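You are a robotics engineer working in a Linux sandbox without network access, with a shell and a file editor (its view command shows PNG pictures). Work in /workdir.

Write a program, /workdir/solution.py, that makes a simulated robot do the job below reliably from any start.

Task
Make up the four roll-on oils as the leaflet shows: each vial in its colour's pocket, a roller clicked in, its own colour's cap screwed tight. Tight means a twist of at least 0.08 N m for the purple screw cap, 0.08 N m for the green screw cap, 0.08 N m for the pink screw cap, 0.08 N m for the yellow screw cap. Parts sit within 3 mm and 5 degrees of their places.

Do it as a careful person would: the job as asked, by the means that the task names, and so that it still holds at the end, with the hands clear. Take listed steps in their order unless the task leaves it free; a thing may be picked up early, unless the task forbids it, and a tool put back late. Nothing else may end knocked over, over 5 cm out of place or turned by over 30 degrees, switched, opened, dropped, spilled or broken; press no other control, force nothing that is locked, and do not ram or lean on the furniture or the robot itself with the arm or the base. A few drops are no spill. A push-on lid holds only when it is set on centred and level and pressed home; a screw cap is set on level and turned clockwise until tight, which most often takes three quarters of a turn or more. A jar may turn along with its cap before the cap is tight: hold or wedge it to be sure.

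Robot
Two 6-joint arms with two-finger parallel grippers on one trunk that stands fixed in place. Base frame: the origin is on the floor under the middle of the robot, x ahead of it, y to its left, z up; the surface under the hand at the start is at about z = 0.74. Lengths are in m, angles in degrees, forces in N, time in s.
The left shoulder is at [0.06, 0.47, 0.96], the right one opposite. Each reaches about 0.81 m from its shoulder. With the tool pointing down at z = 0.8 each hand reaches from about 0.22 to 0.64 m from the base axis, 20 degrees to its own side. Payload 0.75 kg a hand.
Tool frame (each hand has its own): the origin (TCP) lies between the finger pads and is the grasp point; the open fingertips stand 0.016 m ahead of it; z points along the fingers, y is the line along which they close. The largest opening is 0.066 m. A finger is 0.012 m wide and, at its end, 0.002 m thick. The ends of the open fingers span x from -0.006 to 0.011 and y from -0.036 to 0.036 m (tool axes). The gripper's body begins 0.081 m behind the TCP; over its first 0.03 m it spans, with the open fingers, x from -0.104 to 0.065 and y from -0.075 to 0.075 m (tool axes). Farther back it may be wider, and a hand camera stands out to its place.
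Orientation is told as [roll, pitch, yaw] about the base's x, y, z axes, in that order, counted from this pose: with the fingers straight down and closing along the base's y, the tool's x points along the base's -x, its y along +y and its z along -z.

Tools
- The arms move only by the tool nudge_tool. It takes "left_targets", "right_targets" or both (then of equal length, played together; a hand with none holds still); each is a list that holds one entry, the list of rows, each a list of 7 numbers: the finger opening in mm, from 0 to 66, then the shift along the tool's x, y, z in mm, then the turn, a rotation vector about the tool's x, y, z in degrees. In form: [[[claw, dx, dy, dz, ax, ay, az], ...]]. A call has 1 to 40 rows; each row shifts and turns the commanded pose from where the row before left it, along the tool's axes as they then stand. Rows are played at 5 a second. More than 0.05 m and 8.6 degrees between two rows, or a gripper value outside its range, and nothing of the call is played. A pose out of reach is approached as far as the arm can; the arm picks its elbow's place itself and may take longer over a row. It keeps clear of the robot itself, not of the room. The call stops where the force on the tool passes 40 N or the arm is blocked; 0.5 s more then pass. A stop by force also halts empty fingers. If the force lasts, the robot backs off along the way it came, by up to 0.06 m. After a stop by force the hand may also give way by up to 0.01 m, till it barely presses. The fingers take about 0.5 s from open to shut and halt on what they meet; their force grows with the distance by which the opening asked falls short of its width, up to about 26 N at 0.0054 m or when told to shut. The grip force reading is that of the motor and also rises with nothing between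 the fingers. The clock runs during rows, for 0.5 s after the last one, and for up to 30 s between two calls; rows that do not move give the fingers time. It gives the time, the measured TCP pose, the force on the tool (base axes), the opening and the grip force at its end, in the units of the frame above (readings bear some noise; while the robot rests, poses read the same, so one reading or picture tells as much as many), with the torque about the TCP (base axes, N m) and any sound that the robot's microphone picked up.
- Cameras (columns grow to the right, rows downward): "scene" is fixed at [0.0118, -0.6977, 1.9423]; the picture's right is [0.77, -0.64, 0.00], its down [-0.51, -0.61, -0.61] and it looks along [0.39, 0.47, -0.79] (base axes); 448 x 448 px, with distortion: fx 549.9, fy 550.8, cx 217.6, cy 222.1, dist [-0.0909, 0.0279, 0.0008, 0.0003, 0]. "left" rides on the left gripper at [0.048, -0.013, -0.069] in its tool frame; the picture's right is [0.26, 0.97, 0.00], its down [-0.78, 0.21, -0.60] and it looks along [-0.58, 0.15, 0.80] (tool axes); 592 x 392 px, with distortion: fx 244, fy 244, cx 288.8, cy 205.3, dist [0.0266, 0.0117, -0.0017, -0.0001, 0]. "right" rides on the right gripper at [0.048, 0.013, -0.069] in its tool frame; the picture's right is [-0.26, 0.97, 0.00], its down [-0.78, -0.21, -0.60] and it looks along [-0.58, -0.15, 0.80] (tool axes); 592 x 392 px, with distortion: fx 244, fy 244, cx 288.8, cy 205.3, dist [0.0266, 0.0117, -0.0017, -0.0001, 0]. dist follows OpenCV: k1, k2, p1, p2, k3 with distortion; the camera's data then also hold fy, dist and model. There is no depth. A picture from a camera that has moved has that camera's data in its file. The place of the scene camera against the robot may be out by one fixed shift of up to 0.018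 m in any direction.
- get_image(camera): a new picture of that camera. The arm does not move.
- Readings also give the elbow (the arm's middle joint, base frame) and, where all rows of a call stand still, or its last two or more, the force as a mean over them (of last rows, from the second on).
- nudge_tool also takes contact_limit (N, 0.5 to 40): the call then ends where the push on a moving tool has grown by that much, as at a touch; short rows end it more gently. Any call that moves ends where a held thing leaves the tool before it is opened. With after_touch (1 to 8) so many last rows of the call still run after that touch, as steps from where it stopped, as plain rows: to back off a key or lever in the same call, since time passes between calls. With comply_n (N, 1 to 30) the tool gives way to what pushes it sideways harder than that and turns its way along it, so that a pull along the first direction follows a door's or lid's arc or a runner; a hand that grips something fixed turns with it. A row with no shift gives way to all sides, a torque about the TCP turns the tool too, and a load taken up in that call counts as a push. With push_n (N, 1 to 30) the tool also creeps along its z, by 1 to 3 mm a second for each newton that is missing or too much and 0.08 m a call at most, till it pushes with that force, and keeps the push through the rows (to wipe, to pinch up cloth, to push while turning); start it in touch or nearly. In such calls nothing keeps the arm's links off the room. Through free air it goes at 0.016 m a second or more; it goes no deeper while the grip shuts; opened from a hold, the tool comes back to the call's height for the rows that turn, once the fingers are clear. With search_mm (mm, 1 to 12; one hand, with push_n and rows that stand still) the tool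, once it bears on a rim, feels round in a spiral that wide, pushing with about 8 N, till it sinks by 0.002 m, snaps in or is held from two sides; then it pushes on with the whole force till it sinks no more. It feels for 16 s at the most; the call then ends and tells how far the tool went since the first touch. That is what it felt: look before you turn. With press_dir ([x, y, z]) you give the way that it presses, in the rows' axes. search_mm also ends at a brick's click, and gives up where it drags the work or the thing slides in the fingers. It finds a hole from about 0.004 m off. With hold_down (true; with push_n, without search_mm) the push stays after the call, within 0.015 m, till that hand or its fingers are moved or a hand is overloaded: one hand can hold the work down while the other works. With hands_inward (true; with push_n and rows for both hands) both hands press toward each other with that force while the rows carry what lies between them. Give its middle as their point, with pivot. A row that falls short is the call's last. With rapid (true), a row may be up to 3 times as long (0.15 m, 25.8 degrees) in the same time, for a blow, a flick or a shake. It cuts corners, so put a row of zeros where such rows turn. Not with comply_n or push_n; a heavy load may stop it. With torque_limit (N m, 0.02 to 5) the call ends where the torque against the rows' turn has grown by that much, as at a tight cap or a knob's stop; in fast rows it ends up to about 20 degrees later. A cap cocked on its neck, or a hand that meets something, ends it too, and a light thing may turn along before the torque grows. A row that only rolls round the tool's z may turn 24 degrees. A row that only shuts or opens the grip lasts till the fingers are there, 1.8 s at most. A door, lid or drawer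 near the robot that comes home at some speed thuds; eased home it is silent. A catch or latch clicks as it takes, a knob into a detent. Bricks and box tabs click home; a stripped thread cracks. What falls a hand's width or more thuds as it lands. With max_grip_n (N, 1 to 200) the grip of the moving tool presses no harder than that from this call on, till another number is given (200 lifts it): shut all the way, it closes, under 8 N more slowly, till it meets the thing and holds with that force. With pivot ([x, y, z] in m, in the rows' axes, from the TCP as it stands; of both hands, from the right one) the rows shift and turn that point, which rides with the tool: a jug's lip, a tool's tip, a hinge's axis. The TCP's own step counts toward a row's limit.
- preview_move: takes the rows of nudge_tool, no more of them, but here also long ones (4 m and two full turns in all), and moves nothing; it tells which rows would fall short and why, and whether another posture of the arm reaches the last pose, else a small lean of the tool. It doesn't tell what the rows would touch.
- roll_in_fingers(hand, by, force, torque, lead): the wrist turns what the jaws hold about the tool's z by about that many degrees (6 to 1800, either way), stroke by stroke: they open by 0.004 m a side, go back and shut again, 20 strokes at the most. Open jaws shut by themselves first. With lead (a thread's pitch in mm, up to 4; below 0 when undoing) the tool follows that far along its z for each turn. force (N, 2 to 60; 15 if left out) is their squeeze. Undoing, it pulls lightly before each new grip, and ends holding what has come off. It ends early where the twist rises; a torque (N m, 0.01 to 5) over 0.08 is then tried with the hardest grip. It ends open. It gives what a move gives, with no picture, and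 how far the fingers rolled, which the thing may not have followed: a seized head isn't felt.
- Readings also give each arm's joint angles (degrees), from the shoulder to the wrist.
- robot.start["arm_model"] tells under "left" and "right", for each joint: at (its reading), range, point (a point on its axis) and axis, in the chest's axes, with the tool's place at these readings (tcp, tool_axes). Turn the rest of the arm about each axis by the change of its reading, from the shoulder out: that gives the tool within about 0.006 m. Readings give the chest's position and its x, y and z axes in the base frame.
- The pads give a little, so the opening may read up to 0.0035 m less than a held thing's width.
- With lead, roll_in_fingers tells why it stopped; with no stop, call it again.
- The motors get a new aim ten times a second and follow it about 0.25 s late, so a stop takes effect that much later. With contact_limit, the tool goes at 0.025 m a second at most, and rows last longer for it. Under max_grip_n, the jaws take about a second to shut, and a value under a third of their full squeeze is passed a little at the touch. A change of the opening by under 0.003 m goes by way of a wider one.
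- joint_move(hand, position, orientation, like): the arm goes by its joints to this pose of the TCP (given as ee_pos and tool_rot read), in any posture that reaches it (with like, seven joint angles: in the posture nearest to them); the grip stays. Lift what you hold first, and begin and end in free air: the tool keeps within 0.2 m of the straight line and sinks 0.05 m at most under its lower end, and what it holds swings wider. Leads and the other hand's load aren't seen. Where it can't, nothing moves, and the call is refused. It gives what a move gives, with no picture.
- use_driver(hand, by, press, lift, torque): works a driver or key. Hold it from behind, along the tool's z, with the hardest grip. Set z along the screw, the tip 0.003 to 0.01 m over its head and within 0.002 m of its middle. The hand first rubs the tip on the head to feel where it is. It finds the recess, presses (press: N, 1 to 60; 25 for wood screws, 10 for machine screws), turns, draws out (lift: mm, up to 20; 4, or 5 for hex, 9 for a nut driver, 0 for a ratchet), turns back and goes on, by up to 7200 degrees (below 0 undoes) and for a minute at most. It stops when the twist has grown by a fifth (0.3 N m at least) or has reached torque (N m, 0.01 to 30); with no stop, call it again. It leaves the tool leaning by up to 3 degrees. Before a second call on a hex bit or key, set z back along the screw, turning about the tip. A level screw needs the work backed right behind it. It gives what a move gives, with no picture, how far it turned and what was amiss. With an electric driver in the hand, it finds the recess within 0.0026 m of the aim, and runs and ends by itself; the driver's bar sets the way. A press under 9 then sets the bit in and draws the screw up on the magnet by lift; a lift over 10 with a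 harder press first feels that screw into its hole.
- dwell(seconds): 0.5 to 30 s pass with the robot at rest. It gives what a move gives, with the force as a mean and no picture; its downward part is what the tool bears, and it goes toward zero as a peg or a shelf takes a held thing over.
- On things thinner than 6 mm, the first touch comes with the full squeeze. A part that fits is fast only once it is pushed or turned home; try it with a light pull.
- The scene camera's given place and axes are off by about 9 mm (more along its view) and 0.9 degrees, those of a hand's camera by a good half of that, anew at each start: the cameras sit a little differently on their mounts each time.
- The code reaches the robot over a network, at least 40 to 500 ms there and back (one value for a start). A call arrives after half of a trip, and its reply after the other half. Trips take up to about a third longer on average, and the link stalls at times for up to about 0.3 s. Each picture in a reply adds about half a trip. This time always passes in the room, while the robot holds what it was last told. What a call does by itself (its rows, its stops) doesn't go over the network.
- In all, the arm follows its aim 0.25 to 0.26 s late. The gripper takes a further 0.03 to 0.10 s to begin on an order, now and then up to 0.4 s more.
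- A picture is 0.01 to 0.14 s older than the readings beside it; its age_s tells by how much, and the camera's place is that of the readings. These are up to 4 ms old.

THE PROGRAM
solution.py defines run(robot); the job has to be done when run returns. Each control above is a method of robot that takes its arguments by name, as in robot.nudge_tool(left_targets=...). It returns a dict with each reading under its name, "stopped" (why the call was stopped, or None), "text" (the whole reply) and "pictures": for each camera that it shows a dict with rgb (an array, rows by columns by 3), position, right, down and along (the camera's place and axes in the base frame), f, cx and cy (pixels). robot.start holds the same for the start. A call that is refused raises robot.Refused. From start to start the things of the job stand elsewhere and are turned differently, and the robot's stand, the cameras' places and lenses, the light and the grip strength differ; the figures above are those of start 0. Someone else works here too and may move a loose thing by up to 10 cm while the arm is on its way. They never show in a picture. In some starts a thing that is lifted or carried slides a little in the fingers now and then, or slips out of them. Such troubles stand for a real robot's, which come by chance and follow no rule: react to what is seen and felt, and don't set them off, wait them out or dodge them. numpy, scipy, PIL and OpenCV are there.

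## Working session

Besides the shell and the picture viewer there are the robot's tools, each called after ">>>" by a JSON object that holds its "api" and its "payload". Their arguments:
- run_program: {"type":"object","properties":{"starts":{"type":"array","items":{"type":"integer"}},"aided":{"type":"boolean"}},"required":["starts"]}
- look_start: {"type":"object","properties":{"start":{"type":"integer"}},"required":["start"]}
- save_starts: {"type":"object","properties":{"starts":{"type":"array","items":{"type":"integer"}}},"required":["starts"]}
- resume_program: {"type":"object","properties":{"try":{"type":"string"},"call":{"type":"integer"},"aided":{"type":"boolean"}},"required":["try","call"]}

Start 0 reads:
time: 0.0
left_ee_pos: [0.3812, 0.6346, 0.9461]
left_tool_rot: [-1.0, 1.9, 0.1]
left_contact_force: [-0.6, 0.5, 0.5]
left_torque: [0.02, -0.02, 0.01]
left_opening: 0.0659
left_gripper_force: 0.1
left_joint angles: [-27.2, 5.5, 0.0, 105.3, 0.0, 71.3, -27.1]
left_elbow: [0.1392, 0.5093, 1.2527]
right_ee_pos: [0.4214, -0.3158, 1.0322]
right_tool_rot: [-0.2, 0.6, 0.1]
right_contact_force: [-0.2, -0.4, 0.3]
right_torque: [-0.01, -0.01, 0.0]
right_opening: 0.0662
right_gripper_force: 0.0
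right_joint angles: [23.1, 7.0, 0.0, 86.6, 0.1, 87.1, 22.9]
right_elbow: [0.1481, -0.432, 1.2511]
chest position: [0.0002, -0.0, 0.9601]
chest axes: [[1.0, 0.0, 0.0], [0.0, 1.0, 0.0], [0.0, 0.0, 1.0]]
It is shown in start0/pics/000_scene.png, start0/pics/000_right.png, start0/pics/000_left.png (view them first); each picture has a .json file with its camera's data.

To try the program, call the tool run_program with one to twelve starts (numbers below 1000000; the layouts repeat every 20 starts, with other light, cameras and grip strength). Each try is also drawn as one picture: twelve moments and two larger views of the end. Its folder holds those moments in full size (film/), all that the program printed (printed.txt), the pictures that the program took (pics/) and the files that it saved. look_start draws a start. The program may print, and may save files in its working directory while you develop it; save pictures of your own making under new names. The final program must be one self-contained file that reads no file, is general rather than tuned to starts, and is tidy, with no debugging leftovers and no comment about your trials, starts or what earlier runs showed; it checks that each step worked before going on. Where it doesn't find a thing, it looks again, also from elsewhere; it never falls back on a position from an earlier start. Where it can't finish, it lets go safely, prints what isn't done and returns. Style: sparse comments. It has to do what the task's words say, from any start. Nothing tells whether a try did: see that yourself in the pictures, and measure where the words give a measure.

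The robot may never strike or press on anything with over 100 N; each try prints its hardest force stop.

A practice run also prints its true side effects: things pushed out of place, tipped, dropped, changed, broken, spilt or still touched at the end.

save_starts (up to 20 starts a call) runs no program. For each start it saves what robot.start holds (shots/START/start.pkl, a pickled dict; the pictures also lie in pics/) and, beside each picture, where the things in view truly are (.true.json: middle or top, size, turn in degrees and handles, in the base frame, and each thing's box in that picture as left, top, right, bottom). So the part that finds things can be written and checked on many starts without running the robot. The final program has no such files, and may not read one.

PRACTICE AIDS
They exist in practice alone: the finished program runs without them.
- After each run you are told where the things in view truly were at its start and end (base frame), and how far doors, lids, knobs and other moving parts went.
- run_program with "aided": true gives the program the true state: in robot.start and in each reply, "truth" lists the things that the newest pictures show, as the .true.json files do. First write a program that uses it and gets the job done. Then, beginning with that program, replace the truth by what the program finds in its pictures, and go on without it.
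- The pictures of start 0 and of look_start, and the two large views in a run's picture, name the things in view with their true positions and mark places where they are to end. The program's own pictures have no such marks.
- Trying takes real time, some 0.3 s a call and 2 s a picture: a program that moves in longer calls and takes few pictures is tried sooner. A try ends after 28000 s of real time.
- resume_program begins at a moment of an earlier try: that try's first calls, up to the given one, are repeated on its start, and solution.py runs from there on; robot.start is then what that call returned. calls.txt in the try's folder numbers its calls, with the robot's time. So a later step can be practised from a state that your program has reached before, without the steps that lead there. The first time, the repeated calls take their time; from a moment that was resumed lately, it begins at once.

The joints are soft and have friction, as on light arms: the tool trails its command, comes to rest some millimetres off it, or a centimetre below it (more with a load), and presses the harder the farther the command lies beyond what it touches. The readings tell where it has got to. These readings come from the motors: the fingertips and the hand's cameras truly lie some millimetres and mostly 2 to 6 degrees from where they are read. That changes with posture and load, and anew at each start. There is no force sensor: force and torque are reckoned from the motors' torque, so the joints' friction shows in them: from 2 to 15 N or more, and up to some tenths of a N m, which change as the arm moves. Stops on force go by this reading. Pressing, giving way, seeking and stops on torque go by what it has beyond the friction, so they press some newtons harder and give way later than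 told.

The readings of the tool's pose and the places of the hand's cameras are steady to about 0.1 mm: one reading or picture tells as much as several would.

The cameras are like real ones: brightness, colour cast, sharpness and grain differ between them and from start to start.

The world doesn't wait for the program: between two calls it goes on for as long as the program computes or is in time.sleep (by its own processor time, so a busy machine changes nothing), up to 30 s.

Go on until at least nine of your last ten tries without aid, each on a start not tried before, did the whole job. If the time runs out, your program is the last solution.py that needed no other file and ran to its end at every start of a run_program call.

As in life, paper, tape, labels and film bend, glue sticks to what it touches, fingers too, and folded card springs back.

```bash
cd /workdir; ls -laR . | head -60; for f in start0/pics/*.json; do echo $f; cat $f; echo; done; nproc; free -g; python -V; pip list 2>/dev/null
```

```text
.:
total 16
drwxr-xr-x  4 agent agent 4096 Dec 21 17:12 .
drwxr-xr-x 22 root  root  4096 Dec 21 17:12 ..
drwxr-xr-x  2 agent agent 4096 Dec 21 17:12 pics
drwxr-xr-x  3 agent agent 4096 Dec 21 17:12 start0

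./pics:
total 8
drwxr-xr-x 2 agent agent 4096 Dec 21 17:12 .
drwxr-xr-x 4 agent agent 4096 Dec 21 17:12 ..

./start0:
total 12
drwxr-xr-x 3 agent agent 4096 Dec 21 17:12 .
drwxr-xr-x 4 agent agent 4096 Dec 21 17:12 ..
drwxr-xr-x 2 agent agent 4096 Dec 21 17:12 pics

./start0/pics:
total 848
drwxr-xr-x 2 agent agent   4096 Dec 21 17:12 .
drwxr-xr-x 3 agent agent   4096 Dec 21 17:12 ..
-rw-r--r-- 1 agent agent    276 Jan  1  1970 000_left.json
-rw-r--r-- 1 agent agent 267456 Jan  1  1970 000_left.png
-rw-r--r-- 1 agent agent    279 Jan  1  1970 000_right.json
-rw-r--r-- 1 agent agent 285029 Jan  1  1970 000_right.png
-rw-r--r-- 1 agent agent    277 Jan  1  1970 000_scene.json
-rw-r--r-- 1 agent agent 288744 Jan  1  1970 000_scene.png
start0/pics/000_left.json
{"position": [0.3361, 0.6235, 1.0182], "right": [-0.257, 0.9664, -0.0078], "down": [0.7951, 0.216, 0.5667], "along": [0.5494, 0.1393, -0.8239], "f": 244.0, "cx": 288.8, "cy": 205.3, "fy": 244.0, "dist": [0.0266, 0.0117, -0.0017, -0.0001, 0], "model": "radial", "age_s": 0.038}
start0/pics/000_right.json
{"position": [0.374, -0.3024, 1.1025], "right": [0.2543, 0.9671, -0.0055], "down": [0.7825, -0.2024, 0.5889], "along": [0.5684, -0.1541, -0.8082], "f": 244.0, "cx": 288.8, "cy": 205.3, "fy": 244.0, "dist": [0.0266, 0.0117, -0.0017, -0.0001, 0], "model": "radial", "age_s": 0.024}
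start0/pics/000_scene.json
{"position": [0.0118, -0.6977, 1.9423], "right": [0.7687, -0.6396, 0.0], "down": [-0.5069, -0.6092, -0.6099], "along": [0.3901, 0.4688, -0.7925], "f": 549.9, "cx": 217.6, "cy": 222.1, "fy": 550.8, "dist": [-0.0909, 0.0279, 0.0008, 0.0003, 0], "model": "radial", "age_s": 0.051}
2
               total        used        free      shared  buff/cache   available
Mem:               3           0           3           0           0           3
Swap:              0           0           0
Python 3.13.15
```

View /workdir/start0/pics/000_scene.png

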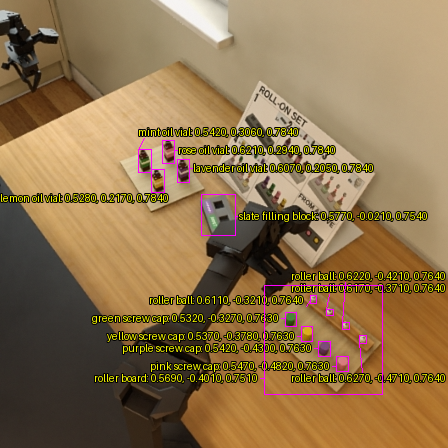

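View /workdir/start0/pics/000_right.png

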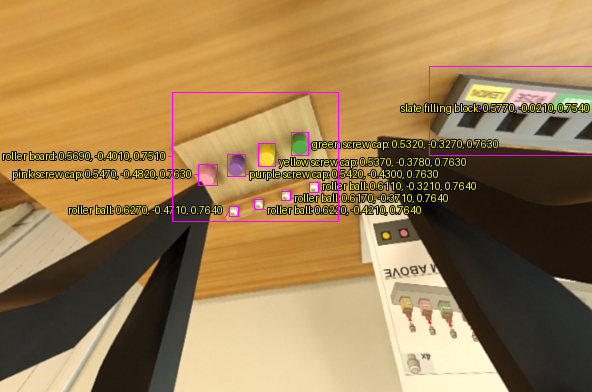

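View /workdir/start0/pics/000_left.png

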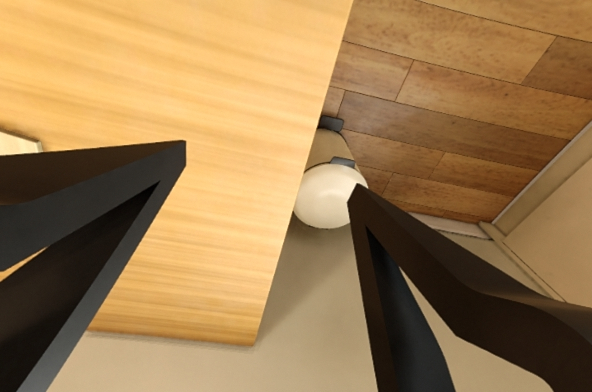

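>>> {"api": "save_starts", "payload": {"starts": [0,1,2,3,4,5,6,7,8,9,10,11,12,13,14,15,16,17,18,19]}}

```text
shots/0: start.pkl, pics/000_scene.true.json, pics/000_right.true.json, pics/000_left.true.json
shots/1: start.pkl, pics/000_scene.true.json, pics/000_right.true.json, pics/000_left.true.json
shots/2: start.pkl, pics/000_scene.true.json, pics/000_right.true.json, pics/000_left.true.json
shots/3: start.pkl, pics/000_scene.true.json, pics/000_right.true.json, pics/000_left.true.json
shots/4: start.pkl, pics/000_scene.true.json, pics/000_right.true.json, pics/000_left.true.json
shots/5: start.pkl, pics/000_scene.true.json, pics/000_right.true.json, pics/000_left.true.json
shots/6: start.pkl, pics/000_scene.true.json, pics/000_right.true.json, pics/000_left.true.json
shots/7: start.pkl, pics/000_scene.true.json, pics/000_right.true.json, pics/000_left.true.json
shots/8: start.pkl, pics/000_scene.true.json, pics/000_right.true.json, pics/000_left.true.json
shots/9: start.pkl, pics/000_scene.true.json, pics/000_right.true.json, pics/000_left.true.json
shots/10: start.pkl, pics/000_scene.true.json, pics/000_right.true.json, pics/000_left.true.json
shots/11: start.pkl, pics/000_scene.true.json, pics/000_right.true.json, pics/000_left.true.json
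shots/12: start.pkl, pics/000_scene.true.json, pics/000_right.true.json, pics/000_left.true.json
shots/13: start.pkl, pics/000_scene.true.json, pics/000_right.true.json, pics/000_left.true.json
shots/14: start.pkl, pics/000_scene.true.json, pics/000_right.true.json, pics/000_left.true.json
shots/15: start.pkl, pics/000_scene.true.json, pics/000_right.true.json, pics/000_left.true.json
shots/16: start.pkl, pics/000_scene.true.json, pics/000_right.true.json, pics/000_left.true.json
shots/17: start.pkl, pics/000_scene.true.json, pics/000_right.true.json, pics/000_left.true.json
shots/18: start.pkl, pics/000_scene.true.json, pics/000_right.true.json, pics/000_left.true.json
shots/19: start.pkl, pics/000_scene.true.json, pics/000_right.true.json, pics/000_left.true.json
```

```bash
cd /workdir; python -c "
import numpy, scipy, cv2, PIL
print(numpy.__version__, scipy.__version__, cv2.__version__, PIL.__version__)
"; python -c "import matplotlib; print(matplotlib.__version__)"; python -c "import sklearn"; python -c "import torch"; python -c "import numba"; which gcc g++ cc
```

```text
2.3.5 1.16.1 4.12.0 12.3.0Traceback (most recent call last):
  File "<string>", line 1, in <module>
    import matplotlib; print(matplotlib.__version__)
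    ^^^^^^^^^^^^^^^^^
ModuleNotFoundError: No module named 'matplotlib'
Traceback (most recent call last):
  File "<string>", line 1, in <module>
    import sklearn
ModuleNotFoundError: No module named 'sklearn'
Traceback (most recent call last):
  File "<string>", line 1, in <module>
    import torch
ModuleNotFoundError: No module named 'torch'
Traceback (most recent call last):
  File "<string>", line 1, in <module>
    import numba
ModuleNotFoundError: No module named 'numba'
which: no gcc in (/usr/local/sbin:/usr/local/bin:/usr/sbin:/usr/bin:/sbin:/bin)
which: no g++ in (/usr/local/sbin:/usr/local/bin:/usr/sbin:/usr/bin:/sbin:/bin)
which: no cc in (/usr/local/sbin:/usr/local/bin:/usr/sbin:/usr/bin:/sbin:/bin)
```

```bash
cd /workdir; ls -R shots/0; cat shots/0/pics/000_scene.true.json; echo; cat shots/0/pics/000_right.true.json; python -c "
import pickle,pprint
d=pickle.load(open('shots/0/start.pkl','rb'))
for k,v in d.items():
    if k=='pictures':
        for c,p in v.items():
            print(c,{a:(b if a!='rgb' else b.shape) for a,b in p.items()})
    else:
        print(k, repr(v))
"
```

```text
shots/0:
pics
start.pkl

shots/0/pics:
000_left.json
000_left.png
000_left.true.json
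000_right.json
000_right.png
000_right.true.json
000_scene.json
000_scene.png
000_scene.true.json
{"time_s": 0.0, "things": [{"name": "slate filling block", "centre": [0.577, -0.021, 0.754], "size": [0.224, 0.072, 0.028], "yaw": -112.0, "tilt": 0, "foot_top_z": [0.74, 0.768], "box": [201, 194, 235, 235]}, {"name": "lavender oil vial", "centre": [0.607, 0.205, 0.784], "size": [0.024, 0.024, 0.072], "yaw": -99.0, "tilt": 0, "foot_top_z": [0.748, 0.82], "box": [177, 159, 189, 182]}, {"name": "mint oil vial", "centre": [0.542, 0.306, 0.784], "size": [0.024, 0.024, 0.072], "yaw": -99.0, "tilt": 0, "foot_top_z": [0.748, 0.82], "box": [138, 149, 151, 172]}, {"name": "rose oil vial", "centre": [0.621, 0.294, 0.784], "size": [0.024, 0.024, 0.072], "yaw": -99.0, "tilt": 0, "foot_top_z": [0.748, 0.82], "box": [162, 140, 174, 163]}, {"name": "lemon oil vial", "centre": [0.528, 0.217, 0.784], "size": [0.024, 0.024, 0.072], "yaw": -99.0, "tilt": 0, "foot_top_z": [0.748, 0.82], "box": [151, 169, 164, 192]}, {"name": "roller ball", "centre": [0.611, -0.321, 0.764], "size": [0.015, 0.015, 0.023], "yaw": -84.0, "tilt": 0, "foot_top_z": [0.753, 0.776], "box": [310, 295, 316, 303]}, {"name": "purple screw cap", "centre": [0.542, -0.43, 0.763], "size": [0.023, 0.023, 0.03], "yaw": -84.0, "tilt": 0, "foot_top_z": [0.748, 0.778], "box": [318, 341, 330, 356]}, {"name": "roller ball", "centre": [0.617, -0.371, 0.764], "size": [0.015, 0.015, 0.023], "yaw": -84.0, "tilt": 0, "foot_top_z": [0.753, 0.776], "box": [326, 309, 333, 315]}, {"name": "green screw cap", "centre": [0.532, -0.327, 0.763], "size": [0.023, 0.023, 0.03], "yaw": -84.0, "tilt": 0, "foot_top_z": [0.748, 0.778], "box": [285, 312, 296, 326]}, {"name": "roller ball", "centre": [0.622, -0.421, 0.764], "size": [0.015, 0.015, 0.023], "yaw":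 -84.0, "tilt": 0, "foot_top_z": [0.753, 0.776], "box": [342, 322, 349, 329]}, {"name": "pink screw cap", "centre": [0.547, -0.482, 0.763], "size": [0.023, 0.023, 0.03], "yaw": -84.0, "tilt": 0, "foot_top_z": [0.748, 0.778], "box": [336, 356, 348, 371]}, {"name": "roller ball", "centre": [0.627, -0.471, 0.764], "size": [0.015, 0.015, 0.023], "yaw": -84.0, "tilt": 0, "foot_top_z": [0.753, 0.776], "box": [359, 335, 366, 343]}, {"name": "yellow screw cap", "centre": [0.537, -0.378, 0.763], "size": [0.023, 0.023, 0.03], "yaw": -84.0, "tilt": 0, "foot_top_z": [0.748, 0.778], "box": [301, 326, 312, 341]}, {"name": "roller board", "centre": [0.569, -0.401, 0.751], "size": [0.22, 0.17, 0.022], "yaw": -84.0, "tilt": 0, "foot_top_z": [0.74, 0.762], "box": [264, 285, 382, 394]}]}
{"time_s": 0.0, "things": [{"name": "slate filling block", "centre": [0.577, -0.021, 0.754], "size": [0.224, 0.072, 0.028], "yaw": -112.0, "tilt": 0, "foot_top_z": [0.74, 0.768], "box": [429, 66, 618, 155]}, {"name": "lavender oil vial", "centre": [0.607, 0.205, 0.784], "size": [0.024, 0.024, 0.072], "yaw": -99.0, "tilt": 0, "foot_top_z": [0.748, 0.82]}, {"name": "mint oil vial", "centre": [0.542, 0.306, 0.784], "size": [0.024, 0.024, 0.072], "yaw": -99.0, "tilt": 0, "foot_top_z": [0.748, 0.82]}, {"name": "rose oil vial", "centre": [0.621, 0.294, 0.784], "size": [0.024, 0.024, 0.072], "yaw": -99.0, "tilt": 0, "foot_top_z": [0.748, 0.82]}, {"name": "lemon oil vial", "centre": [0.528, 0.217, 0.784], "size": [0.024, 0.024, 0.072], "yaw": -99.0, "tilt": 0, "foot_top_z": [0.748, 0.82]}, {"name": "roller ball", "centre": [0.611, -0.321, 0.764], "size": [0.015, 0.015, 0.023], "yaw": -84.0, "tilt": 0, "foot_top_z": [0.753, 0.776], "box": [309, 182, 318, 192]}, {"name": "purple screw cap", "centre": [0.542, -0.43,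 0.763], "size": [0.023, 0.023, 0.03], "yaw": -84.0, "tilt": 0, "foot_top_z": [0.748, 0.778], "box": [227, 154, 245, 176]}, {"name": "roller ball", "centre": [0.617, -0.371, 0.764], "size": [0.015, 0.015, 0.023], "yaw": -84.0, "tilt": 0, "foot_top_z": [0.753, 0.776], "box": [281, 191, 290, 200]}, {"name": "green screw cap", "centre": [0.532, -0.327, 0.763], "size": [0.023, 0.023, 0.03], "yaw": -84.0, "tilt": 0, "foot_top_z": [0.748, 0.778], "box": [291, 132, 308, 155]}, {"name": "roller ball", "centre": [0.622, -0.421, 0.764], "size": [0.015, 0.015, 0.023], "yaw": -84.0, "tilt": 0, "foot_top_z": [0.753, 0.776], "box": [254, 199, 263, 209]}, {"name": "pink screw cap", "centre": [0.547, -0.482, 0.763], "size": [0.023, 0.023, 0.03], "yaw": -84.0, "tilt": 0, "foot_top_z": [0.748, 0.778], "box": [198, 164, 217, 185]}, {"name": "roller ball", "centre": [0.627, -0.471, 0.764], "size": [0.015, 0.015, 0.023], "yaw": -84.0, "tilt": 0, "foot_top_z": [0.753, 0.776], "box": [229, 206, 238, 216]}, {"name": "yellow screw cap", "centre": [0.537, -0.378, 0.763], "size": [0.023, 0.023, 0.03], "yaw": -84.0, "tilt": 0, "foot_top_z": [0.748, 0.778], "box": [258, 143, 275, 166]}, {"name": "roller board", "centre": [0.569, -0.401, 0.751], "size": [0.22, 0.17, 0.022], "yaw": -84.0, "tilt": 0, "foot_top_z": [0.74, 0.762], "box": [172, 92, 338, 221]}]}stopped None
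text 'time: 0.0\nleft_ee_pos: [0.3812, 0.6346, 0.9461]\nleft_tool_rot: [-1.0, 1.9, 0.1]\nleft_contact_force: [-0.6, 0.5, 0.5]\nleft_torque: [0.02, -0.02, 0.01]\nleft_opening: 0.0659\nleft_gripper_force: 0.1\nleft_joint angles: [-27.2, 5.5, 0.0, 105.3, 0.0, 71.3, -27.1]\nleft_elbow: [0.1392, 0.5093, 1.2527]\nright_ee_pos: [0.4214, -0.3158, 1.0322]\nright_tool_rot: [-0.2, 0.6, 0.1]\nright_contact_force: [-0.2, -0.4, 0.3]\nright_torque: [-0.01, -0.01, 0.0]\nright_opening: 0.0662\nright_gripper_force: 0.0\nright_joint angles: [23.1, 7.0, 0.0, 86.6, 0.1, 87.1, 22.9]\nright_elbow: [0.1481, -0.432, 1.2511]\nchest position: [0.0002, -0.0, 0.9601]\nchest axes: [[1.0, 0.0, 0.0], [0.0, 1.0, 0.0], [0.0, 0.0, 1.0]]'
time 0.0
left_ee_pos [0.3812, 0.6346, 0.9461]
left_tool_rot [-1.0, 1.9, 0.1]
left_contact_force [-0.6, 0.5, 0.5]
left_torque [0.02, -0.02, 0.01]
left_opening 0.0659
left_gripper_force 0.1
left_joint angles [-27.2, 5.5, 0.0, 105.3, 0.0, 71.3, -27.1]
left_elbow [0.1392, 0.5093, 1.2527]
right_ee_pos [0.4214, -0.3158, 1.0322]
right_tool_rot [-0.2, 0.6, 0.1]
right_contact_force [-0.2, -0.4, 0.3]
right_torque [-0.01, -0.01, 0.0]
right_opening 0.0662
right_gripper_force 0.0
right_joint angles [23.1, 7.0, 0.0, 86.6, 0.1, 87.1, 22.9]
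right_elbow [0.1481, -0.432, 1.2511]
chest position [0.0002, -0.0, 0.9601]
chest axes [[1.0, 0.0, 0.0], [0.0, 1.0, 0.0], [0.0, 0.0, 1.0]]
scene {'position': array([ 0.0118, -0.6977,  1.9423]), 'right': array([ 0.7687, -0.6396,  0.    ]), 'down': array([-0.5069, -0.6092, -0.6099]), 'along': array([ 0.3901,  0.4688, -0.7925]), 'f': 549.9, 'cx': 217.6, 'cy': 222.1, 'fy': 550.8, 'dist': array([-0.0909,  0.0279,  0.0008,  0.0003,  0.    ]), 'model': 'radial', 'age_s': 0.051, 'rgb': (448, 448, 3)}
right {'position': array([ 0.374 , -0.3024,  1.1025]), 'right': array([ 0.2543,  0.9671, -0.0055]), 'down': array([ 0.7825, -0.2024,  0.5889]), 'along': array([ 0.5684, -0.1541, -0.8082]), 'f': 244.0, 'cx': 288.8, 'cy': 205.3, 'fy': 244.0, 'dist': array([ 0.0266,  0.0117, -0.0017, -0.0001,  0.    ]), 'model': 'radial', 'age_s': 0.024, 'rgb': (392, 592, 3)}
left {'position': array([0.3361, 0.6235, 1.0182]), 'right': array([-0.257 ,  0.9664, -0.0078]), 'down': array([0.7951, 0.216 , 0.5667]), 'along': array([ 0.5494,  0.1393, -0.8239]), 'f': 244.0, 'cx': 288.8, 'cy': 205.3, 'fy': 244.0, 'dist': array([ 0.0266,  0.0117, -0.0017, -0.0001,  0.    ]), 'model': 'radial', 'age_s': 0.038, 'rgb': (392, 592, 3)}
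arm_model {'left': {'at': [-27.15, 5.54, 0.0, 105.35, 0.0, 71.31, -27.11], 'range': [[-175.0, 175.0], [-104.0, 70.0], [0.0, 0.0], [2.0, 178.0], [-175.0, 175.0], [-105.0, 126.0], [-175.0, 175.0]], 'point': [[0.06, 0.47, -0.0481], [0.06, 0.47, 0.0], [0.06, 0.47, 0.0], [0.1385, 0.5103, 0.2928], [0.3048, 0.5955, 0.2215], [0.3879, 0.6382, 0.1859], [0.3843, 0.6363, 0.0812]], 'axis': [[0.0, 0.0, -1.0], [-0.4563, 0.8898, 0.0], [0.0, 0.0, 0.0], [-0.4563, 0.8898, 0.0], [-0.8313, -0.4263, 0.3566], [-0.4563, 0.8898, 0.0], [0.0342, 0.0175, 0.9993]], 'slides': [False, False, False, False, False, False, False], 'tcp': [0.3812, 0.6347, -0.0137], 'tool_axes': [[-0.9994, -0.0013, 0.0335], [-0.0019, 0.9998, -0.0175], [-0.0335, -0.0175, -0.9993]]}, 'right': {'at': [23.1, 7.01, 0.0, 86.56, 0.08, 87.1, 22.93], 'range': [[-175.0, 175.0], [-104.0, 70.0], [0.0, 0.0], [2.0, 178.0], [-175.0, 175.0], [-105.0, 126.0], [-175.0, 175.0]], 'point': [[0.06, -0.47, -0.048], [0.06, -0.47, 0.0], [0.06, -0.47, 0.0], [0.1481, -0.4324, 0.2905], [0.3317, -0.3541, 0.278], [0.4235, -0.315, 0.2718], [0.4223, -0.3153, 0.167]], 'axis': [[0.0, 0.0, 1.0], [-0.3923, 0.9198, 0.0], [0.0, 0.0, 0.0], [-0.3923, 0.9198, 0.0], [0.918, 0.3915, -0.0624], [-0.3922, 0.9199, 0.0014], [-0.0113, -0.0034, -0.9999]], 'slides': [False, False, False, False, False, False, False], 'tcp': [0.4213, -0.3156, 0.072], 'tool_axes': [[-0.9999, -0.002, 0.0106], [-0.0021, 1.0, -0.0033], [-0.0105, -0.0034, -0.9999]]}}
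```

```bash
cd /workdir; mkdir -p my; python -c "
import cv2,numpy as np
ims=[cv2.imread(f'shots/{i}/pics/000_scene.png') for i in range(20)]
for k in range(0,20,12):
    s=ims[k:k+12]
    while len(s)%4: s.append(s[0]*0)
    cv2.imwrite(f'my/sc{k}.png',np.vstack([np.hstack(s[r:r+4]) for r in range(0,len(s),4)]))
"
```

```text
(no output)
```

View /workdir/my/sc0.png

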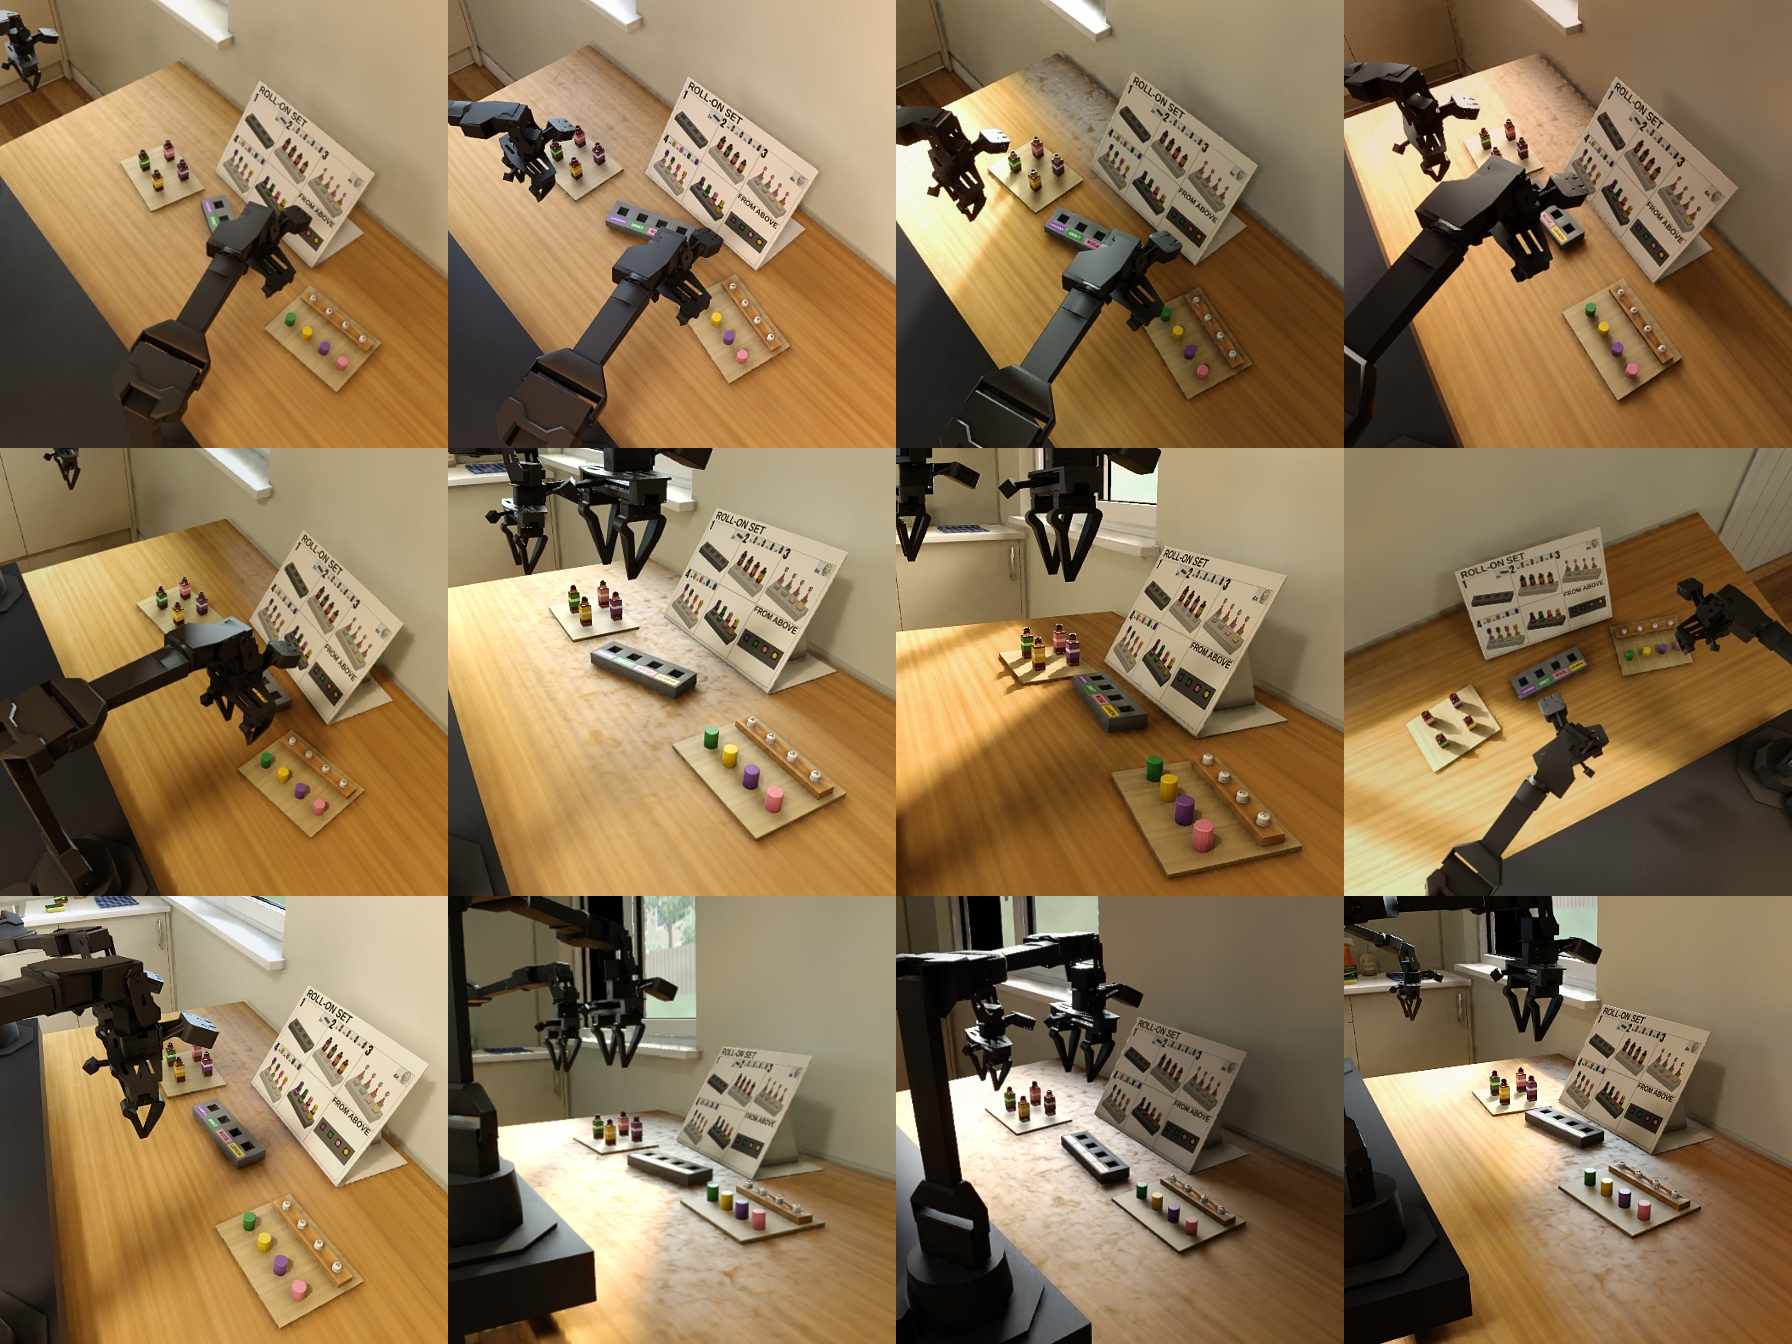

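```bash
cd /workdir; python -c "
import json,pickle
for i in range(20):
    t=json.load(open(f'shots/{i}/pics/000_scene.true.json'))['things']
    d=pickle.load(open(f'shots/{i}/start.pkl','rb'))
    print('==',i,d['left_ee_pos'],d['right_ee_pos'],d['chest position'],d['scene']['position'],d['scene']['along'])
    s=''
    for x in t:
        n=x['name']
        if 'block' in n or 'board' in n: s+=' %s %s %s %s;'%(n[:12],x['centre'],x['size'],x['yaw'])
    print(s)
    print('  ',' '.join('%s(%.3f,%.3f)'%(x['name'].split()[0][:4],*x['centre'][:2]) for x in t if 'vial' in x['name'] or 'cap' in x['name']), set((x['name'].split()[-1],tuple(x['size']),tuple(x['foot_top_z'])) for x in t if 'vial' in x['name'] or 'cap' in x['name'] or 'ball' in x['name']))
"
```

```text
Traceback (most recent call last):
  File "<string>", line 6, in <module>
    print('==',i,d['left_ee_pos'],d['right_ee_pos'],d['chest position'],d['scene']['position'],d['scene']['along'])
                                                                        ~^^^^^^^^^
KeyError: 'scene'
```

```bash
cd /workdir; python -c "
import json,pickle
for i in range(20):
    t=json.load(open(f'shots/{i}/pics/000_scene.true.json'))['things']
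    d=pickle.load(open(f'shots/{i}/start.pkl','rb'))
    sc=d['pictures']['scene']
    print('==',i,d['left_ee_pos'],d['right_ee_pos'],d['chest position'],sc['position'],sc['along'],sc['f'],d['pictures']['left']['f'],d['pictures']['left']['rgb'].shape)
    s=''
    for x in t:
        n=x['name']
        if 'block' in n or 'board' in n: s+=' %s %s %s %s;'%(n[:12],x['centre'],x['size'],x['yaw'])
    print(s)
    print('  ',' '.join('%s(%.3f,%.3f)'%(x['name'].split()[0][:4],*x['centre'][:2]) for x in t if 'vial' in x['name'] or 'cap' in x['name']), [x['yaw'] for x in t if 'vial' in x['name']])
    if i<3: print(set((x['name'].split()[-1],tuple(x['size']),tuple(x['foot_top_z'])) for x in t if 'vial' in x['name'] or 'cap' in x['name'] or 'ball' in x['name']))
"
```

```text
== 0 [0.3812, 0.6346, 0.9461] [0.4214, -0.3158, 1.0322] [0.0002, -0.0, 0.9601] [ 0.0118 -0.6977  1.9423] [ 0.3901  0.4688 -0.7925] 549.9 244.0 (392, 592, 3)
 slate fillin [0.577, -0.021, 0.754] [0.224, 0.072, 0.028] -112.0; roller board [0.569, -0.401, 0.751] [0.22, 0.17, 0.022] -84.0;
   lave(0.607,0.205) mint(0.542,0.306) rose(0.621,0.294) lemo(0.528,0.217) purp(0.542,-0.430) gree(0.532,-0.327) pink(0.547,-0.482) yell(0.537,-0.378) [-99.0, -99.0, -99.0, -99.0]
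{('ball', (0.015, 0.015, 0.023), (0.753, 0.776)), ('cap', (0.023, 0.023, 0.03), (0.748, 0.778)), ('vial', (0.024, 0.024, 0.072), (0.748, 0.82))}
== 1 [0.35, 0.0514, 1.0004] [0.384, -0.3509, 1.0088] [-0.0, -0.0, 0.9599] [ 0.0913 -0.6886  1.9012] [ 0.3853  0.4502 -0.8055] 549.9 244.0 (392, 592, 3)
 slate fillin [0.589, -0.055, 0.754] [0.224, 0.072, 0.028] -64.0; roller board [0.553, -0.387, 0.751] [0.22, 0.17, 0.022] -101.0; oil bottle b [0.577, 0.257, 0.744] [0.22, 0.17, 0.008] -89.0;
   lave(0.628,0.213) mint(0.547,0.302) rose(0.627,0.303) lemo(0.548,0.212) purp(0.519,-0.407) gree(0.538,-0.305) pink(0.509,-0.458) yell(0.529,-0.356) [-89.0, -89.0, -89.0, -89.0]
{('ball', (0.015, 0.015, 0.023), (0.753, 0.776)), ('cap', (0.023, 0.023, 0.03), (0.748, 0.778)), ('vial', (0.024, 0.024, 0.072), (0.748, 0.82))}
== 2 [0.2878, 0.0324, 1.0559] [0.3881, -0.3335, 1.0328] [-0.0001, 0.0001, 0.9599] [ 0.089  -0.6754  1.9016] [ 0.3727  0.4601 -0.8059] 549.9 244.0 (392, 592, 3)
 slate fillin [0.548, -0.01, 0.754] [0.224, 0.072, 0.028] -68.0; roller board [0.566, -0.38, 0.751] [0.22, 0.17, 0.022] -101.0;
   lave(0.615,0.218) mint(0.528,0.301) rose(0.608,0.308) lemo(0.535,0.212) purp(0.531,-0.399) gree(0.551,-0.297) pink(0.521,-0.450) yell(0.541,-0.348) [-85.0, -85.0, -85.0, -85.0]
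{('ball', (0.015, 0.015, 0.023), (0.753, 0.776)), ('cap', (0.023, 0.023, 0.03), (0.748, 0.778)), ('vial', (0.024, 0.024, 0.072), (0.748, 0.82))}
== 3 [0.3525, 0.0369, 0.9996] [0.4013, -0.2724, 1.0439] [-0.0001, -0.0001, 0.9601] [ 0.2845 -0.5668  1.6051] [ 0.2967  0.5039 -0.8112] 394.7 244.0 (392, 592, 3)
 slate fillin [0.585, -0.022, 0.754] [0.224, 0.072, 0.028] -86.0; roller board [0.558, -0.389, 0.751] [0.22, 0.17, 0.022] -90.0; oil bottle b [0.576, 0.245, 0.744] [0.22, 0.17, 0.008] -92.0;
   lave(0.624,0.198) mint(0.548,0.291) rose(0.628,0.288) lemo(0.544,0.201) purp(0.528,-0.414) gree(0.528,-0.310) pink(0.528,-0.466) yell(0.528,-0.362) [-92.0, -92.0, -92.0, -92.0]
== 4 [0.389, 0.626, 1.0381] [0.3962, -0.3971, 1.0219] [0.0001, -0.0, 0.96] [ 0.1004 -0.9202  1.7656] [ 0.3227  0.6442 -0.6935] 549.9 244.0 (392, 592, 3)
 slate fillin [0.615, -0.093, 0.754] [0.224, 0.072, 0.028] -89.0; roller board [0.555, -0.397, 0.751] [0.22, 0.17, 0.022] -76.0;
   lave(0.614,0.215) mint(0.522,0.293) rose(0.602,0.305) lemo(0.535,0.204) purp(0.532,-0.429) gree(0.508,-0.328) pink(0.544,-0.479) yell(0.520,-0.378) [-82.0, -82.0, -82.0, -82.0]
== 5 [0.3522, 0.031, 0.9829] [0.391, -0.298, 1.0746] [-0.0, -0.0001, 0.9599] [ 0.1572 -0.8007  1.2438] [ 0.4315  0.7548 -0.494 ] 473.8 244.0 (392, 592, 3)
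 slate fillin [0.544, -0.045, 0.754] [0.224, 0.072, 0.028] -67.0; roller board [0.565, -0.39, 0.751] [0.22, 0.17, 0.022] -90.0; oil bottle b [0.555, 0.261, 0.744] [0.22, 0.17, 0.008] -92.0;
   lave(0.603,0.214) mint(0.527,0.308) rose(0.607,0.304) lemo(0.523,0.218) purp(0.535,-0.416) gree(0.535,-0.312) pink(0.535,-0.468) yell(0.535,-0.364) [-92.0, -92.0, -92.0, -92.0]
== 6 [0.2875, 0.0382, 1.0387] [0.4223, -0.3099, 1.0545] [-0.0, -0.0001, 0.9602] [ 0.2175 -0.8756  1.1482] [ 0.3911  0.8541 -0.3428] 523.5 244.0 (392, 592, 3)
 slate fillin [0.601, -0.034, 0.754] [0.224, 0.072, 0.028] -95.0; roller board [0.573, -0.39, 0.751] [0.22, 0.17, 0.022] -98.0;
   lave(0.617,0.193) mint(0.537,0.283) rose(0.617,0.283) lemo(0.537,0.193) purp(0.539,-0.411) gree(0.554,-0.308) pink(0.532,-0.463) yell(0.547,-0.360) [-90.0, -90.0, -90.0, -90.0]
== 7 [0.2885, 0.033, 1.0416] [0.4008, -0.3741, 1.0313] [0.0001, -0.0, 0.96] [0.0876 0.1448 2.053 ] [ 0.3381 -0.1672 -0.9261] 473.0 244.0 (392, 592, 3)
 slate fillin [0.598, -0.066, 0.754] [0.224, 0.072, 0.028] -88.0; roller board [0.55, -0.39, 0.751] [0.22, 0.17, 0.022] -104.0;
   lave(0.630,0.215) mint(0.537,0.292) rose(0.616,0.304) lemo(0.551,0.203) purp(0.514,-0.408) gree(0.540,-0.307) pink(0.501,-0.458) yell(0.527,-0.357) [-81.0, -81.0, -81.0, -81.0]
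== 8 [0.3538, 0.0211, 0.9933] [0.3495, -0.2822, 1.0282] [0.0001, -0.0001, 0.9598] [ 0.2899 -0.7744  1.3915] [ 0.2738  0.734  -0.6215] 418.9 244.0 (392, 592, 3)
 slate fillin [0.572, -0.056, 0.754] [0.224, 0.072, 0.028] -82.0; roller board [0.551, -0.397, 0.751] [0.22, 0.17, 0.022] -83.0; oil bottle b [0.565, 0.25, 0.744] [0.22, 0.17, 0.008] -90.0;
   lave(0.615,0.205) mint(0.535,0.295) rose(0.615,0.295) lemo(0.535,0.205) purp(0.524,-0.426) gree(0.512,-0.323) pink(0.530,-0.478) yell(0.518,-0.375) [-90.0, -90.0, -90.0, -90.0]
== 9 [0.3536, 0.0173, 0.9945] [0.3559, -0.2773, 1.0265] [-0.0001, 0.0001, 0.96] [-0.0381 -1.1614  1.1091] [ 0.4743  0.8595 -0.1907] 549.9 244.0 (392, 592, 3)
 slate fillin [0.553, -0.09, 0.754] [0.224, 0.072, 0.028] -80.0; roller board [0.55, -0.399, 0.751] [0.22, 0.17, 0.022] -94.0; oil bottle b [0.565, 0.25, 0.744] [0.22, 0.17, 0.008] -90.0;
   lave(0.615,0.205) mint(0.535,0.295) rose(0.615,0.295) lemo(0.535,0.205) purp(0.518,-0.423) gree(0.525,-0.319) pink(0.514,-0.475) yell(0.522,-0.371) [-90.0, -90.0, -90.0, -90.0]
== 10 [0.3521, 0.0289, 0.9577] [0.3669, -0.3096, 1.0617] [0.0001, 0.0001, 0.96] [-0.1199 -1.0237  1.3591] [ 0.55    0.7334 -0.3997] 549.9 244.0 (392, 592, 3)
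 slate fillin [0.543, -0.093, 0.754] [0.224, 0.072, 0.028] -100.0; oil bottle b [0.555, 0.248, 0.744] [0.22, 0.17, 0.008] -93.0; roller board [0.546, -0.377, 0.751] [0.22, 0.17, 0.022] -94.0;
   lave(0.603,0.200) mint(0.528,0.294) rose(0.608,0.290) lemo(0.523,0.204) purp(0.514,-0.401) gree(0.521,-0.297) pink(0.511,-0.453) yell(0.518,-0.349) [-93.0, -93.0, -93.0, -93.0]
== 11 [0.3809, 0.6353, 0.9446] [0.3747, -0.3623, 1.0825] [0.0001, 0.0, 0.96] [ 0.0217 -1.1475  1.2694] [ 0.4185  0.8354 -0.3564] 549.9 244.0 (392, 592, 3)
 slate fillin [0.596, -0.031, 0.754] [0.224, 0.072, 0.028] -78.0; roller board [0.553, -0.389, 0.751] [0.22, 0.17, 0.022] -82.0;
   lave(0.613,0.199) mint(0.538,0.294) rose(0.618,0.289) lemo(0.533,0.204) purp(0.527,-0.419) gree(0.512,-0.316) pink(0.534,-0.471) yell(0.519,-0.368) [-93.0, -93.0, -93.0, -93.0]
== 12 [0.3816, 0.633, 0.9444] [0.358, -0.3517, 1.0362] [0.0, -0.0, 0.9601] [ 0.2091 -0.5287  1.6759] [ 0.3306  0.4494 -0.8299] 418.5 244.0 (392, 592, 3)
 slate fillin [0.559, -0.044, 0.754] [0.224, 0.072, 0.028] -107.0; roller board [0.572, -0.39, 0.751] [0.22, 0.17, 0.022] -91.0;
   lave(0.625,0.207) mint(0.533,0.285) rose(0.612,0.296) lemo(0.545,0.196) purp(0.542,-0.415) gree(0.544,-0.311) pink(0.541,-0.467) yell(0.543,-0.363) [-82.0, -82.0, -82.0, -82.0]
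== 13 [0.2871, 0.0417, 1.0487] [0.3704, -0.3132, 1.0745] [0.0, 0.0002, 0.9598] [ 0.14   -0.759   1.3457] [ 0.4351  0.6611 -0.6112] 524.9 244.0 (392, 592, 3)
 slate fillin [0.562, -0.074, 0.754] [0.224, 0.072, 0.028] -84.0; roller board [0.547, -0.391, 0.751] [0.22, 0.17, 0.022] -97.0;
   lave(0.607,0.193) mint(0.542,0.294) rose(0.621,0.282) lemo(0.528,0.205) purp(0.514,-0.413) gree(0.527,-0.310) pink(0.507,-0.464) yell(0.520,-0.361) [-99.0, -99.0, -99.0, -99.0]
== 14 [0.2894, 0.0241, 1.0449] [0.3838, -0.3684, 1.0811] [0.0001, -0.0002, 0.96] [ 0.3595 -0.819   1.3541] [ 0.1797  0.7882 -0.5885] 423.4 244.0 (392, 592, 3)
 slate fillin [0.598, -0.068, 0.754] [0.224, 0.072, 0.028] -113.0; roller board [0.57, -0.398, 0.751] [0.22, 0.17, 0.022] -87.0;
   lave(0.620,0.206) mint(0.541,0.298) rose(0.621,0.296) lemo(0.540,0.208) purp(0.542,-0.426) gree(0.536,-0.322) pink(0.545,-0.478) yell(0.539,-0.374) [-91.0, -91.0, -91.0, -91.0]
== 15 [0.3809, 0.635, 0.9469] [0.3638, -0.267, 1.0066] [0.0001, 0.0001, 0.96] [ 0.141  -0.8389  1.0989] [ 0.4813  0.8305 -0.2805] 476.2 244.0 (392, 592, 3)
 slate fillin [0.557, -0.039, 0.754] [0.224, 0.072, 0.028] -93.0; roller board [0.559, -0.382, 0.751] [0.22, 0.17, 0.022] -94.0;
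   lave(0.616,0.209) mint(0.536,0.298) rose(0.616,0.299) lemo(0.536,0.208) purp(0.527,-0.405) gree(0.535,-0.302) pink(0.524,-0.457) yell(0.531,-0.353) [-90.0, -90.0, -90.0, -90.0]
== 16 [0.3531, 0.0237, 1.0049] [0.3565, -0.3258, 1.0464] [-0.0, 0.0, 0.96] [ 0.1946 -0.7312  1.8963] [ 0.3121  0.4932 -0.812 ] 546.8 244.0 (392, 592, 3)
 slate fillin [0.59, -0.123, 0.754] [0.224, 0.072, 0.028] -87.0; roller board [0.568, -0.386, 0.751] [0.22, 0.17, 0.022] -90.0; oil bottle b [0.572, 0.24, 0.744] [0.22, 0.17, 0.008] -94.0;
   lave(0.618,0.192) mint(0.545,0.287) rose(0.625,0.282) lemo(0.539,0.198) purp(0.538,-0.412) gree(0.537,-0.308) pink(0.538,-0.464) yell(0.537,-0.360) [-94.0, -94.0, -94.0, -94.0]
== 17 [0.353, 0.0276, 0.9585] [0.3878, -0.3716, 1.0127] [0.0, 0.0001, 0.9599] [ 0.2593 -0.6435  1.5379] [ 0.3212  0.5901 -0.7407] 417.4 244.0 (392, 592, 3)
 slate fillin [0.546, -0.06, 0.754] [0.224, 0.072, 0.028] -87.0; roller board [0.577, -0.39, 0.751] [0.22, 0.17, 0.022] -90.0; oil bottle b [0.561, 0.244, 0.744] [0.22, 0.17, 0.008] -88.0;
   lave(0.613,0.201) mint(0.529,0.288) rose(0.609,0.291) lemo(0.533,0.198) purp(0.548,-0.416) gree(0.547,-0.312) pink(0.548,-0.468) yell(0.547,-0.364) [-88.0, -88.0, -88.0, -88.0]
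== 18 [0.3524, 0.0307, 0.9587] [0.3667, -0.2632, 1.0821] [-0.0001, 0.0001, 0.96] [ 0.1512 -0.741   1.3534] [ 0.423   0.6878 -0.59  ] 467.7 244.0 (392, 592, 3)
 slate fillin [0.575, -0.081, 0.754] [0.224, 0.072, 0.028] -90.0; oil bottle b [0.562, 0.239, 0.744] [0.22, 0.17, 0.008] -87.0; roller board [0.555, -0.391, 0.751] [0.22, 0.17, 0.022] -87.0;
   lave(0.614,0.196) mint(0.530,0.282) rose(0.610,0.286) lemo(0.534,0.193) purp(0.526,-0.419) gree(0.520,-0.315) pink(0.529,-0.471) yell(0.523,-0.367) [-87.0, -87.0, -87.0, -87.0]
== 19 [0.3533, 0.0209, 0.9581] [0.3317, -0.2555, 1.0757] [0.0001, -0.0001, 0.96] [ 0.092  -0.6665  1.9023] [ 0.3393  0.4741 -0.8124] 549.9 244.0 (392, 592, 3)
 slate fillin [0.614, -0.112, 0.754] [0.224, 0.072, 0.028] -106.0; oil bottle b [0.556, 0.242, 0.744] [0.22, 0.17, 0.008] -98.0; roller board [0.549, -0.385, 0.751] [0.22, 0.17, 0.022] -95.0;
   lave(0.600,0.191) mint(0.532,0.291) rose(0.612,0.280) lemo(0.521,0.202) purp(0.517,-0.408) gree(0.526,-0.305) pink(0.512,-0.460) yell(0.521,-0.357) [-98.0, -98.0, -98.0, -98.0]
```

>>> {"api": "look_start", "payload": {"start": 5}}

```text
time: 0.0
left_ee_pos: [0.3522, 0.031, 0.9829]
left_tool_rot: [0.7, 0.5, -0.1]
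left_contact_force: [0.8, 0.2, -1.3]
left_torque: [-0.03, 0.0, 0.01]
left_opening: 0.0662
left_gripper_force: 0.0
left_joint angles: [56.3, 37.9, 0.0, 47.8, 0.1, 95.2, 56.2]
left_elbow: [0.1875, 0.2797, 1.161]
right_ee_pos: [0.391, -0.298, 1.0746]
right_tool_rot: [-0.3, 0.5, 0.1]
right_contact_force: [-0.2, -0.5, 0.4]
right_torque: [-0.02, 0.0, -0.02]
right_opening: 0.0659
right_gripper_force: 0.1
right_joint angles: [27.5, 3.1, 0.0, 83.5, 0.0, 94.0, 27.3]
right_elbow: [0.1284, -0.4343, 1.2556]
chest position: [-0.0, -0.0001, 0.9599]
chest axes: [[1.0, 0.0, 0.0], [0.0, 1.0, 0.0], [0.0, 0.0, 1.0]]
pictures: runs/002_start5/pics/000_scene.png, runs/002_start5/pics/000_right.png, runs/002_start5/pics/000_left.png
```

```bash
cd /workdir; python -c "
import cv2,numpy as np
a=cv2.imread('shots/6/pics/000_scene.png')[80:300,200:420]
b=cv2.imread('shots/5/pics/000_scene.png')[40:260,200:420]
cv2.imwrite('my/a.png',cv2.resize(np.hstack([a,b]),None,fx=4,fy=4,interpolation=cv2.INTER_CUBIC))
"
```

```text
(no output)
```

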